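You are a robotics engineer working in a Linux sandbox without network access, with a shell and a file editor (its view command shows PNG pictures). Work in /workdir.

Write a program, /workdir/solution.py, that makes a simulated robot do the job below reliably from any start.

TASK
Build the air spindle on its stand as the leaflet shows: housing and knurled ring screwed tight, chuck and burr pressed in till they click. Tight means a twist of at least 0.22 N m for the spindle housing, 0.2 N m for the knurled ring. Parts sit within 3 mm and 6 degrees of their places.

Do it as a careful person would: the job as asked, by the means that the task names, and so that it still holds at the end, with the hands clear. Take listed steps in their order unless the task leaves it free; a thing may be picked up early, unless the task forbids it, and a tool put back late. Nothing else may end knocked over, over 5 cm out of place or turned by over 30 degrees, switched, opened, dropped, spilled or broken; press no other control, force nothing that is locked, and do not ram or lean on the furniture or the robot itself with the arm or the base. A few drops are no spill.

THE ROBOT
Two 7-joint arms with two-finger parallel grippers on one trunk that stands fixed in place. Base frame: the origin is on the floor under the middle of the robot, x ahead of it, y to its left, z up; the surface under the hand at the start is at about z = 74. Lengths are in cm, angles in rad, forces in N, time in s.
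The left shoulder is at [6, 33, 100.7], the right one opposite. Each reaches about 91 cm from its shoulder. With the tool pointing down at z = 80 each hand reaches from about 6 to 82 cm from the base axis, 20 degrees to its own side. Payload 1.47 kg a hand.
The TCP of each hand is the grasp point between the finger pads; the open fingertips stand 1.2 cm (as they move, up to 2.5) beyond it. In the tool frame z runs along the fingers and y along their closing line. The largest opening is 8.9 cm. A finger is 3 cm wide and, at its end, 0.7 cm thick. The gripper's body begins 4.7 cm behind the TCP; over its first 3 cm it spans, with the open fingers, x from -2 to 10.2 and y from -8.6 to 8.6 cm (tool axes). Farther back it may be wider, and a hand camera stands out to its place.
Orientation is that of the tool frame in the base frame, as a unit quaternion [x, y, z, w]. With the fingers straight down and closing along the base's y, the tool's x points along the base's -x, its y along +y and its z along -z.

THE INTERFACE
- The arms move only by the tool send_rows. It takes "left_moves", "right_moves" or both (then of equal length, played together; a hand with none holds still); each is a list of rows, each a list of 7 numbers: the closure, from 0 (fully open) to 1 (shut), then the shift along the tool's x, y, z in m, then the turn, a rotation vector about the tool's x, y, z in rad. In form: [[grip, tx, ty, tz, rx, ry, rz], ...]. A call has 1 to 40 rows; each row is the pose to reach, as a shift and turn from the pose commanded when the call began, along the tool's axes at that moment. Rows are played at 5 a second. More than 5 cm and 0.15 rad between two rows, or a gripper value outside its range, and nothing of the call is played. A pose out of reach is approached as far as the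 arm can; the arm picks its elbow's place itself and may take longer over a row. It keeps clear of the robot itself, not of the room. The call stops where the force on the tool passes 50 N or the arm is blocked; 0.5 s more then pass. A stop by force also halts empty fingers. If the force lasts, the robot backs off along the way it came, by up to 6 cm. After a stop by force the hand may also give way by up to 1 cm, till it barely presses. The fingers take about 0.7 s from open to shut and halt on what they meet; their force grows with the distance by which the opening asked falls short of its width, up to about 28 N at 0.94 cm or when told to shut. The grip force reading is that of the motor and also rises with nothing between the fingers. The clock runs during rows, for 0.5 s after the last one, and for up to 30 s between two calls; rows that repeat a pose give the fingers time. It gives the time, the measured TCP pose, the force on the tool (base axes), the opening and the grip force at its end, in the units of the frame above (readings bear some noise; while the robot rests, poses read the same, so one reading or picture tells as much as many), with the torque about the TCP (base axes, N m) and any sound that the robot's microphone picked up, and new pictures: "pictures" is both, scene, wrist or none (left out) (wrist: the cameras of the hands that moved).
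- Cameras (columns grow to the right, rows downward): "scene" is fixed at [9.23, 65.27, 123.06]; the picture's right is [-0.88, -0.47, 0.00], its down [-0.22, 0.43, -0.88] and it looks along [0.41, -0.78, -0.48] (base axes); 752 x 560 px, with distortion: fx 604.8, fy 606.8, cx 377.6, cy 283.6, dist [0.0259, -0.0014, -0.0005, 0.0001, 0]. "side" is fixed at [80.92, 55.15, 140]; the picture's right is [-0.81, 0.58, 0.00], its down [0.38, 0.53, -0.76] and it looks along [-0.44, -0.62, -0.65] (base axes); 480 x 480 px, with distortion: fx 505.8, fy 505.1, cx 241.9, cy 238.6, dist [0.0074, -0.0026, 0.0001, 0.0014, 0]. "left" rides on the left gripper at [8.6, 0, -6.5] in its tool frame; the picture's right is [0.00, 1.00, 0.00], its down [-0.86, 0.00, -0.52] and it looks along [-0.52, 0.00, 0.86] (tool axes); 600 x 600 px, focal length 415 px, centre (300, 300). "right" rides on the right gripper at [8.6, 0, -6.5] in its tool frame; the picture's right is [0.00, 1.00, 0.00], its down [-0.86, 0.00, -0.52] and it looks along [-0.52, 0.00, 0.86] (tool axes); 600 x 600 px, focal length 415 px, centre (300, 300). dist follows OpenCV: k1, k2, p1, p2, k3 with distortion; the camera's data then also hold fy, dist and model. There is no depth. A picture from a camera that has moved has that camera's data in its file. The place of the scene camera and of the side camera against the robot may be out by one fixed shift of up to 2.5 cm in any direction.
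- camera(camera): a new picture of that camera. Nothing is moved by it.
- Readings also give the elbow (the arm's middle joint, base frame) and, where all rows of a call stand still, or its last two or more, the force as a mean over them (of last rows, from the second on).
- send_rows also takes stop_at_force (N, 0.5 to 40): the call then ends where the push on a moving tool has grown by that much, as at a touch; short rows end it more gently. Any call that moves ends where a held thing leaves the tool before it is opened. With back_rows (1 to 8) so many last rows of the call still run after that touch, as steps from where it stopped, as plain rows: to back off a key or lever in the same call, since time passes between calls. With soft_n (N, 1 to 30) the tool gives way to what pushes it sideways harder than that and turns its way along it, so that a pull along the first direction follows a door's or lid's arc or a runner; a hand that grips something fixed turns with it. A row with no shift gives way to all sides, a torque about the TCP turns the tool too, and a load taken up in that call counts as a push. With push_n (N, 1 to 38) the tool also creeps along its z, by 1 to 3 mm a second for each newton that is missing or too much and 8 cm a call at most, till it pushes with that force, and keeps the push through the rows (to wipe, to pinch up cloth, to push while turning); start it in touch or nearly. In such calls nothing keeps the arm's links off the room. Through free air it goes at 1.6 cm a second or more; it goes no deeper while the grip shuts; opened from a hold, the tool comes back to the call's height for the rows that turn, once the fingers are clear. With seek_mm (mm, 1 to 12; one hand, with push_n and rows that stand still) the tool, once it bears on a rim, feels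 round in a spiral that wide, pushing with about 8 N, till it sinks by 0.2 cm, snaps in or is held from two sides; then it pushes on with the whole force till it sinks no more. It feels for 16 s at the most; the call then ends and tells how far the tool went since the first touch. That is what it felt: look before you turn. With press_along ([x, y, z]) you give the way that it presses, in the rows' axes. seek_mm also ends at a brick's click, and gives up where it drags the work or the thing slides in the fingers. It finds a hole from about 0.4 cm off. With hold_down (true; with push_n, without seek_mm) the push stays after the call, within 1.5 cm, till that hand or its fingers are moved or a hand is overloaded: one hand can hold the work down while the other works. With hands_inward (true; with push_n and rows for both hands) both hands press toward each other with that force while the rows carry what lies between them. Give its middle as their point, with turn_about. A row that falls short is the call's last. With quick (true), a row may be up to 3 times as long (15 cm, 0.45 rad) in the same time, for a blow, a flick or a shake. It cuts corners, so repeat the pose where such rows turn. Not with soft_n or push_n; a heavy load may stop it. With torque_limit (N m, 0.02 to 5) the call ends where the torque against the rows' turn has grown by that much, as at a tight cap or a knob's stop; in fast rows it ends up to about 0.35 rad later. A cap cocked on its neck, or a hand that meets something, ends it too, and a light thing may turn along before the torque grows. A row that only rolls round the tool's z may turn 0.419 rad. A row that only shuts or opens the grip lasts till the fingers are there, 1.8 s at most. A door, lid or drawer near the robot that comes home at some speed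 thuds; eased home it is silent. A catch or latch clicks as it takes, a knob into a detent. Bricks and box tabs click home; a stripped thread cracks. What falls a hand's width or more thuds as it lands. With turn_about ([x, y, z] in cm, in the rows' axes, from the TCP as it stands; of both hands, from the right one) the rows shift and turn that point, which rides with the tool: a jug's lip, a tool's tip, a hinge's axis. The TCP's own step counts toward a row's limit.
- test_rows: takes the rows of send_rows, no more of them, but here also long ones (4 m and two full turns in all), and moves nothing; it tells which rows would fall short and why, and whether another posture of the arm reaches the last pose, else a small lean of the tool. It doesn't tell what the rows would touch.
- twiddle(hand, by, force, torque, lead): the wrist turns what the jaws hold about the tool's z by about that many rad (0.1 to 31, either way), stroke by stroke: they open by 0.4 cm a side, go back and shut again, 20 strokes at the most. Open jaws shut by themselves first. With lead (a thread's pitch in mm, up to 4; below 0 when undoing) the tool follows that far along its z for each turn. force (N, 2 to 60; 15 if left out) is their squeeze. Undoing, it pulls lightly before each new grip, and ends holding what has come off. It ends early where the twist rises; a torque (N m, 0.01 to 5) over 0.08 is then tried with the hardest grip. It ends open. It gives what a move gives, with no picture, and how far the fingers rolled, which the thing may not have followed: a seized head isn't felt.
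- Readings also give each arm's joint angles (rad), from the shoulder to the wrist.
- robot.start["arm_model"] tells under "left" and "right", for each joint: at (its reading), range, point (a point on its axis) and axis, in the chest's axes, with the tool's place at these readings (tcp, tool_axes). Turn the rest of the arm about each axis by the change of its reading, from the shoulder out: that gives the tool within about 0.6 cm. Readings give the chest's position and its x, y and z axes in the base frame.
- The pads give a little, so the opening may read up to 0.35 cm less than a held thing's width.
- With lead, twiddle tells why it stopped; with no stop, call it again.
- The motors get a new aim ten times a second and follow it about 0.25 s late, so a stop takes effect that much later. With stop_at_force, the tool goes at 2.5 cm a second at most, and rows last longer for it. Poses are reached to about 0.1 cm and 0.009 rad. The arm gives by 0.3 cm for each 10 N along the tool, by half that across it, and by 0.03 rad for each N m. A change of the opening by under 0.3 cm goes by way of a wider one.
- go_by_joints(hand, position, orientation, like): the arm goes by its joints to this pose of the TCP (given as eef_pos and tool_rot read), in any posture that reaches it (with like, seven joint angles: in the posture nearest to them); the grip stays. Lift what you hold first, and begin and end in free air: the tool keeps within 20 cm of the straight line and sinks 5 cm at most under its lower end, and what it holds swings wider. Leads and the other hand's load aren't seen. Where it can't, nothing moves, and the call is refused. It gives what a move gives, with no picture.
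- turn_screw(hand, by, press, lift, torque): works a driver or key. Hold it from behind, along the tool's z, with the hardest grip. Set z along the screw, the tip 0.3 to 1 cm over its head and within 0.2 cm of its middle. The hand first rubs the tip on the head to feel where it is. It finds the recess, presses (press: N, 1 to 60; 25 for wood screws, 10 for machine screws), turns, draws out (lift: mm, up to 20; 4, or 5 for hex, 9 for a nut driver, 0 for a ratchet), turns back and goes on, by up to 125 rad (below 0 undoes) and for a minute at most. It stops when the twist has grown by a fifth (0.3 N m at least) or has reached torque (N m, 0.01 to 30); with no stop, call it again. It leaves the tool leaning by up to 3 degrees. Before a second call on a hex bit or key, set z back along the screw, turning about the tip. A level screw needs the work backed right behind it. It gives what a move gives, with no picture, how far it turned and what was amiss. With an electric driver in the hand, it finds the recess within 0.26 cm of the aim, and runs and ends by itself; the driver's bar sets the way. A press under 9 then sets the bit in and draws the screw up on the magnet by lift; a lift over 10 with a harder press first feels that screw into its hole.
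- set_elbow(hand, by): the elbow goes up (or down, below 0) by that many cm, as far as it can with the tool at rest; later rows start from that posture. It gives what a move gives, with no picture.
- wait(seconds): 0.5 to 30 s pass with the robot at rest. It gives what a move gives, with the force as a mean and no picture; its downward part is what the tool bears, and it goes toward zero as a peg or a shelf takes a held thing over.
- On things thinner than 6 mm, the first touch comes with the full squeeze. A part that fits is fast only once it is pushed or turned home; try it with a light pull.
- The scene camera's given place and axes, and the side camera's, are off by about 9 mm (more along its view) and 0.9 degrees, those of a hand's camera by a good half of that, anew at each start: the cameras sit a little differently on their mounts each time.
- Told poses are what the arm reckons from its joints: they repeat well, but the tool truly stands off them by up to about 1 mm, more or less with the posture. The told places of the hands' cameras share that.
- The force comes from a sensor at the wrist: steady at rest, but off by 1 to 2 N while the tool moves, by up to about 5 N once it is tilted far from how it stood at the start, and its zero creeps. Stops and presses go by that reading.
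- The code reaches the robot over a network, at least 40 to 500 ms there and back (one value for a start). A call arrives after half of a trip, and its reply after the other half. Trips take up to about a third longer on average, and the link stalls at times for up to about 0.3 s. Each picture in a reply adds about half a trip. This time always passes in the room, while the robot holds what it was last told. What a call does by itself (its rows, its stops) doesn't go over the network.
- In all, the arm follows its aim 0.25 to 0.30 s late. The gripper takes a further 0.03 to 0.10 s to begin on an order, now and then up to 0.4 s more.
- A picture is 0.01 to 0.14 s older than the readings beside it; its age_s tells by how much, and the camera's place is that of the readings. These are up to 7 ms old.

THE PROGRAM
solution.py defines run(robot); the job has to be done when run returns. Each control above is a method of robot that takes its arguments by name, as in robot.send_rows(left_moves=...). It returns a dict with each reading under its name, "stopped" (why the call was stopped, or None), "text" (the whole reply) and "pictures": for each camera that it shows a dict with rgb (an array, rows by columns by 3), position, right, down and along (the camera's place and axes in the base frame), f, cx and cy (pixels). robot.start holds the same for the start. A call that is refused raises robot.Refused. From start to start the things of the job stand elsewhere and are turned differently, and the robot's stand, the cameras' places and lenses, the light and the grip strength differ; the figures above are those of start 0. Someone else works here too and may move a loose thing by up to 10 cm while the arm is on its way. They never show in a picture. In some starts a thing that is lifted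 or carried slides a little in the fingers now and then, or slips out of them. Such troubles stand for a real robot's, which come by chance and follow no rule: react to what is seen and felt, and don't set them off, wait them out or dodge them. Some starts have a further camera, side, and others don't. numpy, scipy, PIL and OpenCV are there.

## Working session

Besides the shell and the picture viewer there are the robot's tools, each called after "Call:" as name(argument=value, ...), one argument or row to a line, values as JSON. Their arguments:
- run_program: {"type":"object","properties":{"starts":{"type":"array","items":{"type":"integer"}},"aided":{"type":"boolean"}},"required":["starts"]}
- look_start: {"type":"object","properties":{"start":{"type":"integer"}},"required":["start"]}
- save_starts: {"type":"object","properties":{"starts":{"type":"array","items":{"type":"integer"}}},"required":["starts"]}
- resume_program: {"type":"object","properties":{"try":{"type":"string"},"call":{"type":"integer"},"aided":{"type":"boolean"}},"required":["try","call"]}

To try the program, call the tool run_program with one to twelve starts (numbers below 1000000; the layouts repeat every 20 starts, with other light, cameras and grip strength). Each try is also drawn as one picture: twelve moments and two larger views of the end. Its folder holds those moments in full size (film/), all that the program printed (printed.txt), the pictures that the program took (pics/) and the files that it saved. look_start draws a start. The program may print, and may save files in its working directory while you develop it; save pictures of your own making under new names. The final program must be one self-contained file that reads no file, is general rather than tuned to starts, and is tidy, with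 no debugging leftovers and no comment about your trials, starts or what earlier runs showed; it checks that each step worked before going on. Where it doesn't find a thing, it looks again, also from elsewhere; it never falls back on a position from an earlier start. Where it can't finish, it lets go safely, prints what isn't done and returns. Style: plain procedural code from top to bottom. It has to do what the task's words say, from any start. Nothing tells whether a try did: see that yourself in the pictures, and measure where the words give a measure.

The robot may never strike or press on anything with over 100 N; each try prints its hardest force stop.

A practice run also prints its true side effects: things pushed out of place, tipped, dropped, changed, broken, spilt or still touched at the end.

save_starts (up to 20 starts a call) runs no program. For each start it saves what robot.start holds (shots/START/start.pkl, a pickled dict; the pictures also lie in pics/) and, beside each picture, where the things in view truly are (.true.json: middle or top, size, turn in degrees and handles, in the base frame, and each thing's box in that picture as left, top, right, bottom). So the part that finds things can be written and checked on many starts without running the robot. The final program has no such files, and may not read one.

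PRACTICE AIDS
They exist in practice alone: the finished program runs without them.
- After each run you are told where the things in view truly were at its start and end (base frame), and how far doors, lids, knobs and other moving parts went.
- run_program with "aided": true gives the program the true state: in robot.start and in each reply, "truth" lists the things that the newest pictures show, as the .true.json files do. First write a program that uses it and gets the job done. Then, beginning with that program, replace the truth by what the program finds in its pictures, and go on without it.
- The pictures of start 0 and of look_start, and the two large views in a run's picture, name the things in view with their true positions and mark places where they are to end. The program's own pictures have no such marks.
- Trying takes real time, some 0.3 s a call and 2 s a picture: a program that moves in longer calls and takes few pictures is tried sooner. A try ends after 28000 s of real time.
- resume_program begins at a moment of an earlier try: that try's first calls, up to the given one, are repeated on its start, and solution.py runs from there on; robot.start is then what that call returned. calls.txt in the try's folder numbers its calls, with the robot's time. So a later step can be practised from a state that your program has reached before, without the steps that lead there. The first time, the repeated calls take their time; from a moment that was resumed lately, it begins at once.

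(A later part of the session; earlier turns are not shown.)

Call:
run_program(
  starts=[43,55,16,6,11,13,14,17,20,29,38,41],
  aided=true,
)

```text
start 43: the program ran to its end; ended at 712 s after 334 calls; force stops 0; side effects: none; picture: runs/013_start43/film.png
truly, at the start (base frame, cm): float piston middle [73.8, 7.2, 75.0], turned -63.0 degrees; fibre vane middle [43.5, -20.6, 76.7], turned 0.0 degrees; float piston middle [49.2, -3.7, 74.4], turned -116.0 degrees; fibre vane middle [43.5, -24.2, 76.7], turned 0.0 degrees; float piston middle [46.3, -21.8, 75.0], turned 46.0 degrees; fibre vane middle [43.5, -27.8, 76.7], turned 0.0 degrees; float piston middle [49.2, 14.6, 75.0], turned 174.0 degrees; fibre vane middle [43.5, -31.4, 76.7], turned 0.0 degrees; bronze end plate middle [39.0, -1.4, 75.4], turned -131.0 degrees; red end plate middle [59.8, 5.2, 74.5], turned -5.0 degrees; ball bearing middle [52.4, 6.7, 74.4], turned -110.0 degrees; ball bearing middle [72.2, 15.0, 74.4], turned -86.0 degrees; slotted rotor middle [36.5, -24.5, 77.7], turned 126.0 degrees; motor liner middle [58.5, 18.8, 76.3], turned -94.0 degrees; spindle nose middle [58.6, -19.7, 77.3], turned 108.0 degrees; rubber bellows middle [43.0, -43.1, 75.2], turned 159.0 degrees
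truly, at the end (base frame, cm): float piston middle [54.2, -7.2, 79.0], turned -103.0 degrees; fibre vane middle [56.0, -4.5, 83.1], turned -110.0 degrees; float piston middle [54.2, -4.7, 79.0], turned -124.0 degrees; fibre vane middle [54.4, -5.6, 83.1], turned -19.0 degrees; float piston middle [56.8, -4.7, 79.0], turned 14.0 degrees; fibre vane middle [50.9, -19.6, 74.1], turned 135.0 degrees; float piston middle [56.7, -7.3, 79.0], turned 79.0 degrees; fibre vane middle [55.1, -7.0, 83.1], turned 72.0 degrees; bronze end plate middle [55.6, -6.0, 79.7], turned -164.0 degrees; red end plate middle [59.8, 5.2, 74.5], turned -5.0 degrees; ball bearing middle [55.5, -5.9, 80.7], turned -88.0 degrees; ball bearing middle [72.2, 15.0, 74.4], turned -86.0 degrees; slotted rotor middle [55.5, -5.9, 84.0], turned 161.0 degrees; motor liner middle [55.6, -6.0, 83.1], turned 111.0 degrees; spindle nose middle [58.6, -19.7, 77.3], turned 108.0 degrees; rubber bellows middle [43.0, -43.1, 75.2], turned 159.0 degrees
Setback at the piston: test drop
Setback at the piston: test drop
Setback at the bearing: test drop
Setback at the liner: test drop
Setback at the vane: test drop
Setback at the vane: the arm fell short of its goal
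Setback at the vane: the arm fell short of its goal
Setback at the vane: the arm fell short of its goal
Setback at the vane: the arm fell short of its goal
Setback at the vane: the arm fell short of its goal
Setback at the vane: the arm fell short of its goal
Setback at the vane: the arm fell short of its goal
Setback at the vane: the arm fell short of its goal
Not built in: vane, red plate, bearing, housing, nose, bellows, ring, chuck, burr

start 55: the program ran to its end; ended at 210 s after 117 calls; force stops 0; side effects: none; picture: runs/013_start55/film.png
truly, at the start (base frame, cm): float piston middle [57.6, 24.2, 75.0], turned -131.0 degrees; fibre vane middle [53.5, -20.6, 76.7], turned 0.0 degrees; float piston middle [60.0, -16.1, 75.0], turned 56.0 degrees; fibre vane middle [53.5, -24.2, 76.7], turned 0.0 degrees; float piston middle [76.1, 7.9, 75.0], turned -27.0 degrees; fibre vane middle [53.5, -27.8, 76.7], turned 0.0 degrees; float piston middle [79.8, 5.9, 75.0], turned 18.0 degrees; fibre vane middle [53.5, -31.4, 76.7], turned 0.0 degrees; bronze end plate middle [77.0, -5.1, 75.4], turned -168.0 degrees; red end plate middle [51.9, -41.2, 74.5], turned -165.0 degrees; ball bearing middle [61.1, 5.1, 74.4], turned -46.0 degrees; ball bearing middle [74.0, 13.3, 74.4], turned -92.0 degrees; slotted rotor middle [62.3, -22.0, 77.7], turned 131.0 degrees; motor liner middle [51.6, 1.9, 76.3], turned 150.0 degrees; spindle nose middle [81.3, -30.3, 77.3], turned 33.0 degrees; rubber bellows middle [72.7, -33.7, 75.2], turned 151.0 degrees
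truly, at the end (base frame, cm): float piston middle [64.3, -4.7, 79.0], turned -116.0 degrees; fibre vane middle [53.5, -20.6, 76.7], turned 0.0 degrees; float piston middle [66.7, -7.3, 79.0], turned 40.0 degrees; fibre vane middle [53.5, -24.2, 76.7], turned 0.0 degrees; float piston middle [64.2, -7.2, 79.0], turned -56.0 degrees; fibre vane middle [53.5, -27.8, 76.7], turned 0.0 degrees; float piston middle [80.8, 6.6, 74.5], turned -62.0 degrees; fibre vane middle [53.5, -31.4, 76.7], turned 0.0 degrees; bronze end plate middle [77.0, -5.1, 75.4], turned -168.0 degrees; red end plate middle [51.9, -41.2, 74.5], turned -165.0 degrees; ball bearing middle [61.1, 5.1, 74.4], turned -46.0 degrees; ball bearing middle [74.0, 13.3, 74.4], turned -92.0 degrees; slotted rotor middle [62.3, -22.0, 77.7], turned 131.0 degrees; motor liner middle [51.6, 1.9, 76.3], turned 150.0 degrees; spindle nose middle [81.3, -30.3, 77.3], turned 33.0 degrees; rubber bellows middle [72.7, -33.7, 75.2], turned 151.0 degrees
Setback at the piston: test drop
Setback at the piston: no hand can get at the piston
Setback at the piston: no hand can get at the piston
Setback at the piston: no hand can get at the piston
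Setback at the piston: no hand can get at the piston
Setback at the piston: no hand can get at the piston
Setback at the piston: no hand can get at the piston
Setback at the piston: no hand can get at the piston
Not built in: piston, bronze plate, bearing, rotor, liner, vane, vane, vane, vane, red plate, bearing, housing, nose, bellows, ring, chuck, burr

start 16: the program ran to its end; ended at 1363 s after 534 calls; force stops 0; side effects: none; picture: runs/013_start16/film.png
truly, at the start (base frame, cm): float piston middle [53.4, 34.2, 75.0], turned 123.0 degrees; fibre vane middle [48.5, -15.6, 76.7], turned 0.0 degrees; float piston middle [82.9, 20.9, 75.0], turned -52.0 degrees; fibre vane middle [48.5, -19.2, 76.7], turned 0.0 degrees; float piston middle [57.6, -9.8, 75.0], turned -9.0 degrees; fibre vane middle [48.5, -22.8, 76.7], turned 0.0 degrees; float piston middle [54.4, 7.1, 75.0], turned 41.0 degrees; fibre vane middle [48.5, -26.4, 76.7], turned 0.0 degrees; bronze end plate middle [44.8, 1.6, 75.4], turned -49.0 degrees; red end plate middle [59.7, -18.1, 74.5], turned 156.0 degrees; ball bearing middle [70.5, 25.1, 74.4], turned -22.0 degrees; ball bearing middle [68.5, 32.8, 74.4], turned -62.0 degrees; slotted rotor middle [70.7, -32.7, 77.7], turned 164.0 degrees; motor liner middle [58.8, 13.1, 76.3], turned 12.0 degrees; spindle nose middle [50.3, -34.7, 77.3], turned 174.0 degrees; rubber bellows middle [54.9, -26.6, 75.2], turned -111.0 degrees
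truly, at the end (base frame, cm): float piston middle [61.8, 0.3, 79.0], turned 108.0 degrees; fibre vane middle [61.7, -1.4, 83.1], turned -11.0 degrees; float piston middle [59.2, 0.3, 79.0], turned -95.0 degrees; fibre vane middle [60.8, 0.1, 83.1], turned 78.0 degrees; float piston middle [61.8, -2.3, 79.0], turned -8.0 degrees; fibre vane middle [60.2, -2.3, 83.1], turned 78.0 degrees; float piston middle [59.3, -2.3, 79.0], turned 12.0 degrees; fibre vane middle [59.4, -0.8, 83.1], turned -14.0 degrees; bronze end plate middle [60.5, -1.0, 79.7], turned -44.0 degrees; red end plate middle [60.5, -1.0, 85.6], turned 170.0 degrees; ball bearing middle [60.5, -1.0, 80.7], turned -39.0 degrees; ball bearing middle [60.5, -1.1, 86.1], turned -81.0 degrees; slotted rotor middle [60.5, -1.1, 84.0], turned -103.0 degrees; motor liner middle [60.5, -1.0, 83.1], turned 6.0 degrees; spindle nose middle [60.5, -1.0, 90.4], turned -52.0 degrees; rubber bellows middle [60.5, -1.0, 89.0], turned -87.0 degrees
Setback at the bearing: test drop
Setback at the rotor: test drop
Setback at the liner: test drop
Setback at the vane: test drop
Setback at the housing: test drop
Setback at the housing: the arm fell short of its goal
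Setback at the nose: test drop
Setback at the chuck: the arm fell short of its goal
Setback at the chuck: the arm fell short of its goal
Setback at the chuck: the arm fell short of its goal
Setback at the chuck: the arm fell short of its goal
Setback at the chuck: the arm fell short of its goal
Setback at the chuck: the arm fell short of its goal
Setback at the chuck: the arm fell short of its goal
Setback at the chuck: the arm fell short of its goal
Not built in: chuck, burr

start 6: the program ran to its end; ended at 570 s after 259 calls; force stops 0; side effects: sp rotor is still touched; picture: runs/013_start6/film.png
truly, at the start (base frame, cm): float piston middle [38.2, 1.8, 75.0], turned -162.0 degrees; fibre vane middle [38.5, -15.6, 76.7], turned 0.0 degrees; float piston middle [54.2, 17.1, 75.0], turned 164.0 degrees; fibre vane middle [38.5, -19.2, 76.7], turned 0.0 degrees; float piston middle [58.2, -7.4, 75.0], turned 142.0 degrees; fibre vane middle [38.5, -22.8, 76.7], turned 0.0 degrees; float piston middle [43.8, 6.5, 75.0], turned -161.0 degrees; fibre vane middle [38.5, -26.4, 76.7], turned 0.0 degrees; bronze end plate middle [61.2, 8.4, 75.4], turned -141.0 degrees; red end plate middle [36.5, -4.5, 74.5], turned -67.0 degrees; ball bearing middle [41.9, 33.7, 74.4], turned 49.0 degrees; ball bearing middle [28.4, 11.1, 74.4], turned -48.0 degrees; slotted rotor middle [32.9, -21.5, 77.7], turned -64.0 degrees; motor liner middle [61.9, 27.0, 76.3], turned 16.0 degrees; spindle nose middle [54.3, -30.0, 77.3], turned 152.0 degrees; rubber bellows middle [46.4, -10.6, 75.2], turned -65.0 degrees
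truly, at the end (base frame, cm): float piston middle [51.7, 0.3, 79.0], turned -124.0 degrees; fibre vane middle [38.5, -15.6, 76.7], turned 0.0 degrees; float piston middle [49.2, 0.3, 79.0], turned 146.0 degrees; fibre vane middle [38.5, -19.2, 76.7], turned 0.0 degrees; float piston middle [49.2, -2.3, 79.0], turned 157.0 degrees; fibre vane middle [38.5, -22.8, 76.7], turned 0.0 degrees; float piston middle [51.8, -2.2, 79.0], turned 170.0 degrees; fibre vane middle [38.5, -26.4, 76.7], turned 0.0 degrees; bronze end plate middle [50.5, -1.0, 79.7], turned -141.0 degrees; red end plate middle [32.8, -4.5, 74.5], turned -68.0 degrees; ball bearing middle [50.5, -1.0, 80.7], turned 14.0 degrees; ball bearing middle [34.7, 9.2, 74.4], turned -20.0 degrees; slotted rotor middle [45.4, 8.8, 78.2], turned -180.0 degrees; motor liner middle [61.9, 27.0, 76.3], turned 16.0 degrees; spindle nose middle [54.3, -30.0, 77.3], turned 152.0 degrees; rubber bellows middle [48.8, -13.2, 75.2], turned -100.0 degrees
Setback at the piston: test drop
Setback at the piston: stopped in row 12 (left hand): the held thing left the tool; the commanded pose is now the measured one
Setback at the piston: stopped in row 30 (left hand): the held thing left the tool; the commanded pose is now the measured one
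Setback at the bearing: test drop
Setback at the rotor: test drop
Setback at the rotor: the arm fell short of its goal
Setback at the rotor: the arm fell short of its goal
Setback at the rotor: the arm fell short of its goal
Setback at the rotor: the arm fell short of its goal
Setback at the rotor: the arm fell short of its goal
Setback at the rotor: the arm fell short of its goal
Setback at the rotor: the arm fell short of its goal
The right hand could not be cleared away: the arm fell short of its goal
Not built in: rotor, liner, vane, vane, vane, vane, red plate, bearing, housing, nose, bellows, ring, chuck, burr

start 11: the program ran to its end; ended at 1134 s after 415 calls; force stops 0; side effects: none; picture: runs/013_start11/film.png
truly, at the start (base frame, cm): float piston middle [68.0, 4.0, 75.0], turned -71.0 degrees; fibre vane middle [43.5, -20.6, 76.7], turned 0.0 degrees; float piston middle [64.6, -3.3, 75.0], turned -148.0 degrees; fibre vane middle [43.5, -24.2, 76.7], turned 0.0 degrees; float piston middle [49.2, 7.7, 75.0], turned 122.0 degrees; fibre vane middle [43.5, -27.8, 76.7], turned 0.0 degrees; float piston middle [70.8, -5.4, 75.0], turned 171.0 degrees; fibre vane middle [43.5, -31.4, 76.7], turned 0.0 degrees; bronze end plate middle [39.3, 28.0, 75.4], turned -149.0 degrees; red end plate middle [51.6, -21.8, 74.5], turned 138.0 degrees; ball bearing middle [39.2, -19.2, 74.4], turned 132.0 degrees; ball bearing middle [44.7, 1.3, 74.4], turned -36.0 degrees; slotted rotor middle [61.9, -30.5, 77.7], turned 141.0 degrees; motor liner middle [61.6, 13.5, 76.3], turned 6.0 degrees; spindle nose middle [44.3, -8.8, 77.3], turned -43.0 degrees; rubber bellows middle [58.7, -43.9, 75.2], turned 24.0 degrees
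truly, at the end (base frame, cm): fibre vane middle [55.7, -4.8, 83.1], turned -101.0 degrees; float piston middle [56.8, -7.2, 79.0], turned -162.0 degrees; fibre vane middle [56.7, -6.1, 83.1], turned 169.0 degrees; fibre vane middle [55.3, -7.1, 83.1], turned 79.0 degrees; float piston middle [54.2, -4.7, 79.0], turned -173.0 degrees; fibre vane middle [54.3, -5.7, 83.1], turned -8.0 degrees; bronze end plate middle [55.5, -6.0, 79.7], turned -169.0 degrees; red end plate middle [55.5, -5.9, 85.6], turned 139.0 degrees; ball bearing middle [55.5, -6.0, 86.1], turned 135.0 degrees; ball bearing middle [55.6, -6.0, 80.7], turned -23.0 degrees; slotted rotor middle [55.5, -6.0, 84.0], turned 169.0 degrees; motor liner middle [55.5, -6.0, 83.1], turned -2.0 degrees; spindle nose middle [55.5, -5.9, 90.4], turned 143.0 degrees; rubber bellows middle [55.4, -6.0, 89.0], turned 22.0 degrees; spindle housing middle [55.5, -6.0, 82.9], turned -84.0 degrees; knurled ring middle [55.5, -6.0, 87.8], turned -85.0 degrees
Setback at the vane: the vane is not home
Setback at the vane: no hand can get at the vane
Setback at the housing: test drop
Setback at the housing: the hand met something on its way down to the housing
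Setback at the housing: the arm fell short of its goal
Setback at the housing: the arm fell short of its goal
Setback at the nose: the arm fell short of its goal
Setback at the nose: test drop
Setback at the bellows: the arm fell short of its goal
Setback at the bellows: the arm fell short of its goal
Setback at the bellows: the arm fell short of its goal
Setback at the bellows: the arm fell short of its goal
Setback at the bellows: the arm fell short of its goal
Setback at the chuck: the arm fell short of its goal
Setback at the chuck: the arm fell short of its goal
Setback at the chuck: the arm fell short of its goal
Setback at the chuck: the arm fell short of its goal
Setback at the chuck: the arm fell short of its goal
Setback at the chuck: the arm fell short of its goal
Setback at the chuck: the arm fell short of its goal
Setback at the chuck: the arm fell short of its goal
Not built in: chuck, burr

start 13: the program ran to its end; ended at 1494 s after 483 calls; force stops 0; side effects: none; picture: runs/013_start13/film.png
truly, at the start (base frame, cm): float piston middle [27.8, 22.5, 75.0], turned 128.0 degrees; fibre vane middle [33.5, -15.6, 76.7], turned 0.0 degrees; float piston middle [31.7, 2.2, 75.0], turned 147.0 degrees; fibre vane middle [33.5, -19.2, 76.7], turned 0.0 degrees; float piston middle [61.1, 14.2, 75.0], turned -86.0 degrees; fibre vane middle [33.5, -22.8, 76.7], turned 0.0 degrees; float piston middle [34.9, 8.7, 75.0], turned 1.0 degrees; fibre vane middle [33.5, -26.4, 76.7], turned 0.0 degrees; bronze end plate middle [54.9, 9.2, 75.4], turned -5.0 degrees; red end plate middle [35.9, -6.4, 74.5], turned 85.0 degrees; ball bearing middle [33.4, 34.8, 74.4], turned -54.0 degrees; ball bearing middle [39.3, 10.1, 74.4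], turned 147.0 degrees; slotted rotor middle [60.5, -8.8, 77.7], turned 92.0 degrees; motor liner middle [57.1, 0.0, 76.3], turned -14.0 degrees; spindle nose middle [44.1, -13.3, 77.3], turned -23.0 degrees; rubber bellows middle [55.9, -33.9, 75.2], turned -25.0 degrees
truly, at the end (base frame, cm): float piston middle [46.8, 0.3, 79.0], turned 144.0 degrees; fibre vane middle [46.6, -1.2, 83.1], turned -11.0 degrees; float piston middle [46.8, -2.2, 79.0], turned 101.0 degrees; fibre vane middle [45.7, 0.3, 83.1], turned -101.0 degrees; float piston middle [44.2, -2.2, 79.0], turned -101.0 degrees; fibre vane middle [45.2, -2.4, 83.1], turned 76.0 degrees; float piston middle [44.2, 0.3, 79.0], turned 1.0 degrees; fibre vane middle [44.3, -0.8, 83.1], turned -11.0 degrees; bronze end plate middle [45.5, -1.0, 79.7], turned -24.0 degrees; red end plate middle [45.5, -1.0, 85.6], turned 45.0 degrees; ball bearing middle [45.5, -1.0, 80.7], turned -109.0 degrees; ball bearing middle [45.5, -1.0, 86.1], turned 142.0 degrees; slotted rotor middle [45.5, -1.0, 84.0], turned 79.0 degrees; motor liner middle [45.5, -1.0, 83.1], turned -18.0 degrees; spindle nose middle [45.5, -1.0, 90.4], turned 56.0 degrees; rubber bellows middle [45.5, -1.0, 89.0], turned 7.0 degrees
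Setback at the vane: test drop
Setback at the vane: the vane is not seen in its place
Setback at the red plate: test drop
Setback at the housing: test drop
Setback at the housing: the housing has left the fingers
Setback at the nose: test drop
Setback at the ring: test drop
The spindle is built.

start 14: the program ran to its end; ended at 361 s after 190 calls; force stops 0; side effects: none; picture: runs/013_start14/film.png
truly, at the start (base frame, cm): float piston middle [60.7, 15.3, 75.0], turned -74.0 degrees; fibre vane middle [33.5, -20.6, 76.7], turned 0.0 degrees; float piston middle [33.6, -3.2, 75.0], turned 47.0 degrees; fibre vane middle [33.5, -24.2, 76.7], turned 0.0 degrees; float piston middle [65.2, 20.3, 75.0], turned -33.0 degrees; fibre vane middle [33.5, -27.8, 76.7], turned 0.0 degrees; float piston middle [48.6, 21.2, 75.0], turned -177.0 degrees; fibre vane middle [33.5, -31.4, 76.7], turned 0.0 degrees; bronze end plate middle [39.9, -21.2, 75.4], turned -3.0 degrees; red end plate middle [60.6, -7.5, 74.5], turned -150.0 degrees; ball bearing middle [34.4, -10.8, 74.4], turned 150.0 degrees; ball bearing middle [37.9, 27.4, 74.4], turned -66.0 degrees; slotted rotor middle [54.2, 2.6, 77.7], turned 75.0 degrees; motor liner middle [42.6, 8.4, 76.3], turned 117.0 degrees; spindle nose middle [37.9, -29.6, 77.3], turned 90.0 degrees; rubber bellows middle [47.2, -25.8, 75.2], turned -163.0 degrees
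truly, at the end (base frame, cm): float piston middle [44.2, -7.2, 79.0], turned 56.0 degrees; fibre vane middle [33.5, -20.6, 76.7], turned 0.0 degrees; float piston middle [46.8, -7.3, 79.0], turned 4.0 degrees; fibre vane middle [33.5, -24.2, 76.7], turned 0.0 degrees; float piston middle [44.2, -4.7, 79.0], turned -62.0 degrees; fibre vane middle [33.5, -27.8, 76.7], turned 0.0 degrees; float piston middle [46.8, -4.7, 79.0], turned -170.0 degrees; fibre vane middle [33.5, -31.4, 76.7], turned 0.0 degrees; bronze end plate middle [45.5, -6.0, 79.7], turned 5.0 degrees; red end plate middle [60.6, -7.5, 74.5], turned -150.0 degrees; ball bearing middle [34.4, -10.8, 74.4], turned 150.0 degrees; slotted rotor middle [45.6, -6.0, 84.0], turned 81.0 degrees; motor liner middle [42.6, 8.4, 76.3], turned 117.0 degrees; spindle nose middle [45.7, -35.4, 77.3], turned 91.0 degrees; rubber bellows middle [47.2, -25.8, 75.2], turned -163.0 degrees; spindle housing middle [53.4, 31.2, 78.9], turned 10.0 degrees
Setback at the piston: test drop
Setback at the bronze plate: test drop
Setback at the rotor: test drop
Setback at the rotor: the arm fell short of its goal
Setback at the rotor: the arm fell short of its goal
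Setback at the rotor: the arm fell short of its goal
Setback at the rotor: the arm fell short of its goal
Setback at the rotor: the arm fell short of its goal
Setback at the rotor: the arm fell short of its goal
Setback at the rotor: the arm fell short of its goal
The right hand could not be cleared away: the arm fell short of its goal
Not built in: rotor, liner, vane, vane, vane, vane, red plate, bearing, housing, nose, bellows, ring, chuck, burr

start 17: the program ran to its end; ended at 2404 s after 528 calls; force stops 0; side effects: none; picture: runs/013_start17/film.png
truly, at the start (base frame, cm): float piston middle [48.6, 35.5, 75.0], turned 142.0 degrees; fibre vane middle [33.5, -15.6, 76.7], turned 0.0 degrees; float piston middle [33.8, 4.3, 75.0], turned -126.0 degrees; fibre vane middle [33.5, -19.2, 76.7], turned 0.0 degrees; float piston middle [32.9, -1.1, 75.0], turned 6.0 degrees; fibre vane middle [33.5, -22.8, 76.7], turned 0.0 degrees; float piston middle [26.7, -0.6, 75.0], turned 38.0 degrees; fibre vane middle [33.5, -26.4, 76.7], turned 0.0 degrees; bronze end plate middle [40.0, 6.6, 75.4], turned 49.0 degrees; red end plate middle [57.8, 3.9, 74.5], turned -3.0 degrees; ball bearing middle [51.7, 31.3, 74.4], turned -88.0 degrees; ball bearing middle [27.1, 17.6, 74.4], turned 154.0 degrees; slotted rotor middle [44.6, -9.0, 77.7], turned -44.0 degrees; motor liner middle [37.9, 39.1, 76.3], turned -56.0 degrees; spindle nose middle [58.1, -30.6, 77.3], turned -145.0 degrees; rubber bellows middle [26.3, -19.8, 75.2], turned 92.0 degrees
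truly, at the end (base frame, cm): float piston middle [44.2, 0.3, 79.0], turned -119.0 degrees; fibre vane middle [46.8, -1.1, 83.1], turned 174.0 degrees; float piston middle [46.8, 0.3, 79.0], turned -96.0 degrees; fibre vane middle [45.7, 0.3, 83.1], turned -97.0 degrees; float piston middle [44.2, -2.3, 79.0], turned -8.0 degrees; fibre vane middle [45.4, -2.1, 83.1], turned 82.0 degrees; float piston middle [46.7, -2.3, 79.0], turned -8.0 degrees; fibre vane middle [44.1, -0.8, 83.1], turned -5.0 degrees; bronze end plate middle [45.5, -1.0, 79.7], turned 19.0 degrees; red end plate middle [45.5, -1.0, 85.6], turned -3.0 degrees; ball bearing middle [45.5, -1.0, 86.1], turned -135.0 degrees; ball bearing middle [45.5, -1.0, 80.7], turned 157.0 degrees; slotted rotor middle [45.5, -0.9, 84.0], turned -7.0 degrees; motor liner middle [45.5, -1.0, 83.1], turned -132.0 degrees; spindle nose middle [45.5, -1.0, 90.4], turned -134.0 degrees; rubber bellows middle [75.6, -9.4, 76.1], turned -30.0 degrees
Setback at the piston: test drop
Setback at the liner: test drop
Setback at the nose: test drop
Setback at the bellows: test drop
Setback at the bellows: the bellows is nowhere to be seen
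Setback at the bellows: the bellows is nowhere to be seen
Setback at the bellows: the bellows is nowhere to be seen
Setback at the bellows: the bellows is nowhere to be seen
Setback at the bellows: the bellows is nowhere to be seen
Setback at the bellows: the arm fell short of its goal
Setback at the bellows: the arm fell short of its goal
Not built in: bellows, ring, chuck, burr

start 20: the program ran to its end; ended at 178 s after 99 calls; force stops 0; side effects: none; picture: runs/013_start20/film.png
truly, at the start (base frame, cm): float piston middle [45.2, 3.5, 75.0], turned -29.0 degrees; fibre vane middle [33.5, -20.6, 76.7], turned 0.0 degrees; float piston middle [48.7, 7.4, 75.0], turned -120.0 degrees; fibre vane middle [33.5, -24.2, 76.7], turned 0.0 degrees; float piston middle [58.9, 22.2, 75.0], turned 135.0 degrees; fibre vane middle [33.5, -27.8, 76.7], turned 0.0 degrees; float piston middle [71.7, 14.4, 75.0], turned 164.0 degrees; fibre vane middle [33.5, -31.4, 76.7], turned 0.0 degrees; bronze end plate middle [46.1, -21.2, 75.4], turned -127.0 degrees; red end plate middle [27.3, 5.9, 74.5], turned 21.0 degrees; ball bearing middle [35.1, 2.1, 74.4], turned -96.0 degrees; ball bearing middle [57.5, -6.4, 74.4], turned 163.0 degrees; slotted rotor middle [33.2, -7.7, 75.7], turned -21.0 degrees; motor liner middle [28.3, 28.0, 76.3], turned -96.0 degrees; spindle nose middle [47.8, -34.7, 77.3], turned 33.0 degrees; rubber bellows middle [38.8, -41.3, 75.2], turned 72.0 degrees
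truly, at the end (base frame, cm): float piston middle [45.2, 3.5, 75.0], turned -29.0 degrees; fibre vane middle [33.5, -20.6, 76.7], turned 0.0 degrees; float piston middle [48.7, 7.4, 75.0], turned -120.0 degrees; fibre vane middle [33.5, -24.2, 76.7], turned 0.0 degrees; float piston middle [58.9, 22.2, 75.0], turned 135.0 degrees; fibre vane middle [33.5, -27.8, 76.7], turned 0.0 degrees; float piston middle [71.7, 14.4, 75.0], turned 164.0 degrees; fibre vane middle [33.5, -31.4, 76.7], turned 0.0 degrees; bronze end plate middle [46.1, -21.2, 75.4], turned -127.0 degrees; red end plate middle [27.3, 5.9, 74.5], turned 21.0 degrees; ball bearing middle [35.1, 2.1, 74.4], turned -96.0 degrees; ball bearing middle [57.5, -6.4, 74.4], turned 163.0 degrees; slotted rotor middle [33.2, -7.7, 75.7], turned -21.0 degrees; motor liner middle [28.3, 28.0, 76.3], turned -96.0 degrees; spindle nose middle [47.8, -34.7, 77.3], turned 33.0 degrees; rubber bellows middle [38.8, -41.3, 75.2], turned 72.0 degrees
Setback at the piston: the hand met something on its way down to the piston
Setback at the piston: the hand met something on its way down to the piston
Setback at the piston: the hand met something on its way down to the piston
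Setback at the piston: the hand met something on its way down to the piston
Setback at the piston: the hand met something on its way down to the piston
Setback at the piston: the hand met something on its way down to the piston
Setback at the piston: the hand met something on its way down to the piston
Setback at the piston: the hand met something on its way down to the piston
Not built in: piston, piston, piston, piston, bronze plate, bearing, rotor, liner, vane, vane, vane, vane, red plate, bearing, housing, nose, bellows, ring, chuck, burr

start 29: the program ran to its end; ended at 758 s after 355 calls; force stops 0; side effects: sp bearing1 on the floor; picture: runs/013_start29/film.png
truly, at the start (base frame, cm): float piston middle [59.5, -6.0, 75.0], turned -171.0 degrees; fibre vane middle [38.5, -15.6, 76.7], turned 0.0 degrees; float piston middle [63.2, 20.7, 75.0], turned 3.0 degrees; fibre vane middle [38.5, -19.2, 76.7], turned 0.0 degrees; float piston middle [38.2, 7.9, 75.0], turned 146.0 degrees; fibre vane middle [38.5, -22.8, 76.7], turned 0.0 degrees; float piston middle [33.1, 22.8, 75.8], turned -85.0 degrees; fibre vane middle [38.5, -26.4, 76.7], turned 0.0 degrees; bronze end plate middle [48.2, 10.1, 75.4], turned -134.0 degrees; red end plate middle [30.8, 6.4, 74.5], turned -7.0 degrees; ball bearing middle [32.6, 23.2, 74.4], turned 78.0 degrees; ball bearing middle [52.9, 21.7, 74.4], turned 56.0 degrees; slotted rotor middle [51.0, -30.6, 77.7], turned -58.0 degrees; motor liner middle [49.6, 38.0, 76.3], turned -5.0 degrees; spindle nose middle [48.3, -16.4, 77.3], turned 71.0 degrees; rubber bellows middle [46.4, -41.3, 75.2], turned -96.0 degrees
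truly, at the end (base frame, cm): float piston middle [51.8, -2.2, 79.0], turned 174.0 degrees; fibre vane middle [52.0, -13.2, 76.1], turned 172.0 degrees; float piston middle [49.2, -2.3, 79.0], turned -35.0 degrees; fibre vane middle [51.0, -12.7, 77.4], turned -172.0 degrees; float piston middle [51.8, 0.3, 79.0], turned 162.0 degrees; fibre vane middle [50.6, -12.8, 75.0], turned -9.0 degrees; float piston middle [49.2, 0.3, 79.0], turned -169.0 degrees; fibre vane middle [49.6, -12.5, 76.4], turned -8.0 degrees; bronze end plate middle [50.4, -7.7, 76.5], turned 147.0 degrees; red end plate middle [50.4, -15.3, 76.4], turned -14.0 degrees; ball bearing middle [50.7, -8.8, 74.4], turned -47.0 degrees; ball bearing middle [92.4, -74.4, 0.4], turned -25.0 degrees; slotted rotor middle [50.7, -13.6, 76.3], turned -8.0 degrees; motor liner middle [50.7, -12.4, 76.5], turned -7.0 degrees; spindle nose middle [48.1, -17.2, 77.3], turned 67.0 degrees; rubber bellows middle [46.4, -41.3, 75.2], turned -96.0 degrees
Setback at the piston: test drop
Setback at the rotor: test drop
Setback at the housing: test drop
Setback at the nose: the hand met something on its way down to the nose
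Setback at the nose: the hand met something on its way down to the nose
Setback at the nose: the hand met something on its way down to the nose
Setback at the nose: the hand met something on its way down to the nose
Setback at the nose: the hand met something on its way down to the nose
Setback at the nose: the hand met something on its way down to the nose
Setback at the nose: the hand met something on its way down to the nose
Setback at the nose: the hand met something on its way down to the nose
Not built in: nose, bellows, ring, chuck, burr

start 38: the program ran to its end; ended at 843 s after 385 calls; force stops 0; side effects: sp liner is still touched; picture: runs/013_start38/film.png
truly, at the start (base frame, cm): float piston middle [31.4, 11.3, 75.0], turned 2.0 degrees; fibre vane middle [38.5, -20.6, 76.7], turned 0.0 degrees; float piston middle [45.1, -21.9, 75.0], turned 141.0 degrees; fibre vane middle [38.5, -24.2, 76.7], turned 0.0 degrees; float piston middle [52.2, -21.2, 75.6], turned -175.0 degrees; fibre vane middle [38.5, -27.8, 76.7], turned 0.0 degrees; float piston middle [56.9, 29.9, 75.0], turned -138.0 degrees; fibre vane middle [38.5, -31.4, 76.7], turned 0.0 degrees; bronze end plate middle [46.7, 10.0, 75.4], turned 93.0 degrees; red end plate middle [51.7, -20.8, 74.5], turned -81.0 degrees; ball bearing middle [57.9, 34.3, 74.4], turned -132.0 degrees; ball bearing middle [60.3, -1.2, 74.4], turned 64.0 degrees; slotted rotor middle [29.3, -11.9, 77.7], turned -173.0 degrees; motor liner middle [39.4, 0.3, 76.3], turned 153.0 degrees; spindle nose middle [37.1, -7.6, 77.3], turned 66.0 degrees; rubber bellows middle [58.7, -34.6, 75.2], turned 96.0 degrees
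truly, at the end (base frame, cm): float piston middle [51.7, -4.7, 79.0], turned 13.0 degrees; fibre vane middle [38.5, -20.6, 76.7], turned 0.0 degrees; float piston middle [51.7, -7.3, 79.0], turned 124.0 degrees; fibre vane middle [38.5, -24.2, 76.7], turned 0.0 degrees; float piston middle [49.2, -7.2, 79.0], turned -3.0 degrees; fibre vane middle [38.5, -27.8, 76.7], turned 0.0 degrees; float piston middle [49.2, -4.7, 79.0], turned -153.0 degrees; fibre vane middle [38.5, -31.4, 76.7], turned 0.0 degrees; bronze end plate middle [50.6, -6.0, 79.7], turned 78.0 degrees; red end plate middle [51.7, -20.8, 74.5], turned -81.0 degrees; ball bearing middle [50.5, -6.0, 80.7], turned -177.0 degrees; ball bearing middle [60.3, -1.2, 74.4], turned 64.0 degrees; slotted rotor middle [50.5, -6.0, 84.0], turned 164.0 degrees; motor liner middle [10.4, -3.3, 16.5], turned -110.0 degrees; spindle nose middle [37.1, -7.6, 77.3], turned 66.0 degrees; rubber bellows middle [58.7, -34.6, 75.2], turned 96.0 degrees
Setback at the piston: test drop
Setback at the liner: test drop
Setback at the liner: the liner is nowhere to be seen
Setback at the liner: the liner is nowhere to be seen
Setback at the liner: the liner is nowhere to be seen
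Setback at the liner: the liner is nowhere to be seen
Setback at the liner: the liner is nowhere to be seen
Setback at the liner: the liner is nowhere to be seen
Setback at the liner: the liner is nowhere to be seen
Not built in: liner, vane, vane, vane, vane, red plate, bearing, housing, nose, bellows, ring, chuck, burr

start 41: the program ran to its end; ended at 417 s after 265 calls; force stops 0; side effects: none; picture: runs/013_start41/film.png
truly, at the start (base frame, cm): float piston middle [48.1, 5.4, 76.2], turned -22.0 degrees; fibre vane middle [38.5, -5.6, 76.7], turned 0.0 degrees; float piston middle [57.2, 5.4, 75.0], turned 58.0 degrees; fibre vane middle [38.5, -9.2, 76.7], turned 0.0 degrees; float piston middle [33.6, 14.8, 76.1], turned -37.0 degrees; fibre vane middle [38.5, -12.8, 76.7], turned 0.0 degrees; float piston middle [31.5, 31.9, 75.0], turned 168.0 degrees; fibre vane middle [38.5, -16.4, 76.7], turned 0.0 degrees; bronze end plate middle [60.6, 36.7, 75.4], turned 39.0 degrees; red end plate middle [35.1, 13.9, 74.5], turned 81.0 degrees; ball bearing middle [61.3, 27.5, 74.4], turned -54.0 degrees; ball bearing middle [45.3, 25.2, 74.4], turned 66.0 degrees; slotted rotor middle [53.3, -28.1, 77.7], turned -112.0 degrees; motor liner middle [63.0, 8.4, 76.3], turned -46.0 degrees; spindle nose middle [57.9, -21.0, 77.3], turned -138.0 degrees; rubber bellows middle [46.2, -18.3, 75.2], turned -31.0 degrees
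truly, at the end (base frame, cm): float piston middle [51.8, 7.7, 79.0], turned 13.0 degrees; fibre vane middle [38.5, 6.0, 75.9], turned 20.0 degrees; float piston middle [49.2, 10.3, 79.0], turned 58.0 degrees; fibre vane middle [38.5, -9.2, 76.7], turned 0.0 degrees; float piston middle [39.4, -2.7, 74.4], turned 93.0 degrees; fibre vane middle [38.5, -12.8, 76.7], turned 0.0 degrees; float piston middle [51.7, 10.3, 79.0], turned 168.0 degrees; fibre vane middle [38.5, -16.4, 76.7], turned 0.0 degrees; bronze end plate middle [60.6, 36.7, 75.4], turned 39.0 degrees; red end plate middle [35.1, 13.9, 74.5], turned 81.0 degrees; ball bearing middle [61.3, 27.5, 74.4], turned -54.0 degrees; ball bearing middle [45.3, 25.2, 74.4], turned 66.0 degrees; slotted rotor middle [53.3, -28.1, 77.7], turned -112.0 degrees; motor liner middle [63.0, 8.4, 76.3], turned -46.0 degrees; spindle nose middle [57.9, -21.0, 77.3], turned -138.0 degrees; rubber bellows middle [46.2, -18.3, 75.2], turned -31.0 degrees
Setback at the piston: test drop
Not built in: piston, bronze plate, bearing, rotor, liner, vane, vane, vane, vane, red plate, bearing, housing, nose, bellows, ring, chuck, burr
```

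```bash
cd /workdir && ls && wc -l src/*.py && cat build.sh && cat x_stress.py && cat odd.py
```

```text
base0.py
build.sh
dbg.py
dev.py
ed.py
env.sh
lg.sh
lst.py
m1.py
m2.py
mont.py
odd.py
off.py
ov.py
pics
pv.py
runs
shots
solution.py
src
start0
t1.py
t10.py
t11.py
t12.py
t13.py
t14.py
t15.py
t16.py
t17.py
t18.py
t19.py
t2.py
t20.py
t21.py
t22.py
t3.py
t4.py
t5.py
t6.py
t7.py
t8.py
t9.py
v
x_stress.py
   15 src/00_head.py
  122 src/10_parts.py
  161 src/20_edges.py
  151 src/30_shapes.py
  392 src/40_find.py
  234 src/50_move.py
   76 src/60_survey.py
  354 src/70_pick.py
  211 src/80_build.py
   68 src/90_run.py
 1784 total
#!/bin/sh
# build.sh [extra.py]  -> debug build;  build.sh final -> clean build
cd /workdir
if [ "$1" = final ]; then cat src/*.py | grep -v 'dbg(' > solution.py; else cat src/*.py dbg.py $1 > solution.py; fi
python3 -c "import solution"
STRESS={"*":0.3,"piston":0.15,"vane":0.2}
# odd.py run... : only the unusual lines
import sys,re,glob
for d in [x for a in sys.argv[1:] for x in sorted(glob.glob('runs/'+a+('' if '_' in a else '_*')))]:
    print('==',d); last=None
    for l in open(d+'/dbg.txt'):
        w=l.split()
        if len(w)<2: continue
        k=w[1]; show=k in('GONE','FOUND','DROPPED','PUTDOWN','PASS','TROUBLE','SEEK','SLID?','NOTE','SURVEY','SHIFT')
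        if k=='PLAN': show=w[w.index('cost')-1]!='top' or float(w[w.index('cost')+1])>3
        if k=='PICK': show=float(w[w.index('score')+1])<.35
        if k=='SEEN':
            v=[tuple(map(float,x)) for x in re.findall(r"(-?[\d.]+)/(-?[\d.]+)",l)]; b=max(v,key=lambda x:x[1]); show=abs(b[0])>.13 or b[1]<.4
        if show:
            s=re.sub(r'\s+',' ',l.strip()).replace('[ ','[').split('; the comm')[0][:125]
            if s.split(' ',1)[1]!=last: print(s)
            last=s.split(' ',1)[1]
```

```bash
cd /workdir && cat src/00_head.py src/10_parts.py
```

```text
"""Build the air spindle on its stand as the leaflet shows. Lengths are in cm, forces in N.

The hand cameras are calibrated on their own fingers. Parts and fixtures are found by fitting their outlines
to the pictures. Each part is then picked, measured in the hand, set in by feel and checked in its place.
"""
import functools
import itertools

import cv2
import numpy as np
from numpy.linalg import norm
from scipy.spatial.transform import Rotation

cv2.setNumThreads(1)

# ---------------------------------------------------------------- the robot

HANDS = {"left": 1, "right": -1}
OPEN_GAP = 8.88
MOUNT = np.array([[0, -0.856, -0.517, 8.6], [1, 0, 0, 0], [0, -0.517, 0.856, -6.4], [0, 0, 0, 1]])
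DOWN = np.diag([-1.0, 1.0, -1.0])
WRIST_LENGTH, WRIST_OFFSET, ARM_REACH = 24.7, 7.6, 63.2
BENCH_Z = 74.0
TALLEST = 10.5

# ---------------------------------------------------------------- the parts
# profile: the section of a round part as (radius, height), from the foot round the outside to the bore.

ROTOR = [(0, 0), (0.38, 0), (0.495, 0.12), (0.495, 0.8), (1.69, 0.8), (1.69, 4.67), (0.495, 4.67), (0.495, 7.2),
         (0.36, 7.33), (0, 7.33)]
SHAPES = {
    "piston": dict(
        colour="brass", filled=0.45,
        profile=[(0, 0.03), (0.445, 0.03), (0.445, 0.9), (0.445, 1.08), (0.445, 1.94), (0, 1.94)]),
    "bronze plate": dict(
        colour="brass", profile=[(0, 0.03), (1.05, 0.03), (1.05, 1.63), (2.47, 1.63), (2.47, 2.41), (2.03, 2.42),
                                 (2.03, 2.73), (1.43, 2.73), (1.34, 2.62), (1.34, 1.92), (0, 1.92)]),
    "bearing": dict(
        colour="red", filled=0.2, profile=[(0.57, 0.03), (0.75, 0.01), (1.09, 0.01), (1.27, 0.05), (1.27, 0.79),
                                           (1.09, 0.83), (0.75, 0.83), (0.57, 0.81)]),
    "rotor": dict(colour="steel", profile=ROTOR),
    "slots": dict(colour="steel", profile=ROTOR),
    "liner": dict(
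        colour="blue", profile=[(1.87, 0.27), (2.15, 0.27), (2.15, 0.01), (2.48, 0.04), (2.48, 4.56), (2.15, 4.6),
                                (2.15, 4.34), (1.87, 4.34)]),
    "vane": dict(colour="fibre", size=(0.98, 0.3, 3.76)),
    "red plate": dict(
        colour="red", profile=[(0.58, 0), (2.05, 0), (2.05, 0.32), (2.48, 0.32), (2.48, 1.06), (1.43, 1.08),
                               (1.33, 0.99), (1.33, 0.6), (0.58, 0.6)]),
    "housing": dict(
        colour="green", profile=[(2.6, 0), (2.96, 0.04), (2.96, 8.9), (2.86, 9.0), (2.52, 9.0), (2.52, 9.74),
                                 (1.9, 9.78), (1.9, 8.98), (0.7, 8.98), (0.7, 8.5), (2.6, 8.5)]),
    "nose": dict(
        colour="olive", profile=[(0, 0.03), (1.74, 0.03), (1.74, 0.8), (1.2, 0.8), (1.2, 5.3), (1.02, 5.54),
                                 (0.4, 5.54), (0.4, 6.63), (0, 6.63)]),
    "bellows": dict(
        colour="black", profile=[(1.9, 0), (2.46, 0), (2.46, 0.16), (2.2, 0.16), (1.36, 2.38), (1.28, 2.38)]),
    "ring": dict(
        colour="steel", profile=[(2.6, 0.02), (2.92, 0.05), (2.92, 1.34), (2.18, 1.38), (2.18, 1.15), (2.6, 1.15)]),
    "chuck": dict(
        colour="black", profile=[(0.45, 0.02), (0.87, 0.03), (0.89, 3.03), (0.36, 3.06), (0.36, 1.5), (0.45, 1.5)]),
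    "burr": dict(
        colour="black", profile=[(0, 0), (0.29, 0), (0.29, 3.04), (0.55, 3.04), (0.33, 4.02), (0, 4.69)]),
    "base": dict(
        colour="black", profile=[(0, 1.2), (3.66, 1.2), (3.66, 1.58), (3.0, 1.6), (3.0, 4.0), (2.49, 4.0),
                                 (2.49, 4.94), (1.1, 4.9), (1.1, 2.9), (0, 2.9)]),
    "fitting": dict(colour="brass", profile=[(0, 0), (0.65, 0), (0.6, 2.6), (0, 2.6)]),
    "stand": dict(colour="steel", size=(9.91, 12.33, 1.2)),
    "long rack": dict(colour="wood", size=(3.6, 15.6, 2.0)),
    "short rack": dict(colour="wood", size=(4.85, 10.4, 2.2)),
    "leaflet": dict(colour="steel", size=(0.3, 42.0, 30.0)),
}
# How a standing part is taken: its width there, the height of the fingertips on it, and how far it sits off the
# fingers' middle toward the camera. A vane sits at their edge, so that they pass the rotor's shaft.
GRIPS = {
    "piston": (0.9, 1.15, 0), "bronze plate": (5.0, 1.2, 0), "bearing": (2.6, 0.3, 0), "rotor": (3.4, 3.0, 0),
    "liner": (5.0, 2.8, 0), "vane": (0.3, 2.5, 1.05), "red plate": (5.0, 0.4, 0), "housing": (6.0, 5.6, 0),
    "nose": (2.4, 2.8, 0), "bellows": (4.2, 0.35, 0), "ring": (5.9, 0.3, 0), "chuck": (1.8, 1.5, 0),
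    "burr": (1.1, 2.3, 0),
}
# How a fallen part is taken to be passed to the other hand: its width there, and how far from its foot the
# fingers may reach.
FOOT_GRIPS = {
    "piston": (0.9, 0.9), "bronze plate": (5.0, 2.45), "bearing": (2.6, 0.6), "rotor": (3.4, 2.7), "liner": (5.0, 2.5),
    "vane": (1.0, 2.2), "red plate": (5.0, 0.9), "housing": (6.0, 4.8), "nose": (3.5, 2.4), "bellows": (4.9, 1.0),
    "ring": (5.9, 1.1), "chuck": (1.8, 1.2), "burr": (0.6, 2.0),
}
# The height on a part at which it is pinched when it is only to be taken to a better place.
PINCH_HEIGHTS = {
    "piston": 1.0, "bronze plate": 2.0, "bearing": 0.45, "rotor": 3.4, "liner": 2.5, "vane": 2.0, "red plate": 0.7,
    "housing": 5.0, "nose": 3.7, "bellows": 0.6, "ring": 0.7, "chuck": 1.6, "burr": 3.0,
}
# The leaflet's steps: the part, the height of its foot above the bench when it is home, that at which it comes
# to rest before it is screwed, and that of a face which stops the fingertips, so that it slides home by itself.
STEPS = [("piston", 4.0, 4.0, 5.0)] * 4 + [
    ("bronze plate", 4.38, 4.38, 0), ("bearing", 6.3, 6.3, 7.08), ("rotor", 6.35, 6.35, 0), ("liner", 6.78, 6.78, 0),
] + [("vane", 7.22, 7.22, 11.4)] * 4 + [
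    ("red plate", 11.08, 11.08, 0), ("bearing", 11.68, 11.68, 12.18), ("housing", 4.03, 4.7, 0),
    ("nose", 13.04, 13.04, 0), ("bellows", 13.8, 13.8, 0), ("ring", 13.15, 13.49, 0), ("chuck", 18.62, 18.62, 0),
    ("burr", 20.26, 20.26, 0)]
SCREWED, CLICKED = ("housing", "ring"), ("chuck", "burr")
THREAD_PITCH_MM, TIGHT = 1.5, 0.3
COUNTS = {"housing": 1, "liner": 1, "red plate": 1, "bronze plate": 1, "bellows": 1, "bearing": 2, "ring": 1,
          "rotor": 1, "nose": 1, "chuck": 1, "piston": 4, "vane": 4, "burr": 1}
REVERSIBLE = ("piston", "bearing", "liner", "vane")
FLAT_ENDED = REVERSIBLE + ("red plate", "ring", "chuck")
WOBBLY = ("rotor", "vane", "nose", "burr")
PISTON_BORES = [(1.28, 1.28), (1.28, -1.28), (-1.28, 1.28), (-1.28, -1.28)]
VANE_CIRCLE = 1.28
RACK_SLOTS = {"vane": ("long rack", (-5.4, -1.8, 1.8, 5.4), 0.78), "burr": ("short rack", (-2.5, 2.5), 1.1)}

# Ranges of log(red / green), log(green / blue) and log(brightness), each less that of the bench.
COLOURS = {
    "bench": ((-0.05, 0.05), (-0.06, 0.06), (-0.8, 0.6)),
    "brass": ((0.06, 0.45), (0.38, 3), (-1.6, 2)),
    "red": ((0.33, 3), (-0.25, 0.16), (-1.4, 2)),
    "blue": ((-3, -0.06), (-3, -0.12), (-2.2, 2)),
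    "green": ((-3, -0.12), (0.0, 3), (-2.2, 2)),
    "fibre": ((0.33, 1.0), (0.14, 0.9), (-1.5, 2)),
    "olive": ((-0.07, 0.07), (0.05, 0.35), (-1.2, 2)),
    "steel": ((-0.1, 0.08), (-0.35, -0.04), (-1.4, 2)),
    "black": ((-0.2, 0.22), (-0.5, 0.22), (-5, -0.85)),
    "wood": ((0.11, 0.33), (0.08, 0.5), (-1.5, 2)),
}
GLARING_BRASS = ((-0.16, 0.2), (0.14, 3), (0.06, 2))

CERTAIN, CLEAR, SURE, LIKELY = 0.75, 0.5, 0.4, 0.2
RAY_STEPS = np.geomspace(0.05, 12, 36).astype(np.float32)[:, None]

# ---------------------------------------------------------------- what is known so far

readings, tool, closure, held = {}, {}, {hand: 0.0 for hand in HANDS}, {}
mount_error = {hand: np.zeros(6) for hand in HANDS}
bench_tint, sounds = {}, set()
fixtures, loose, lost, mistaken, built = [], [], [], [], []
```

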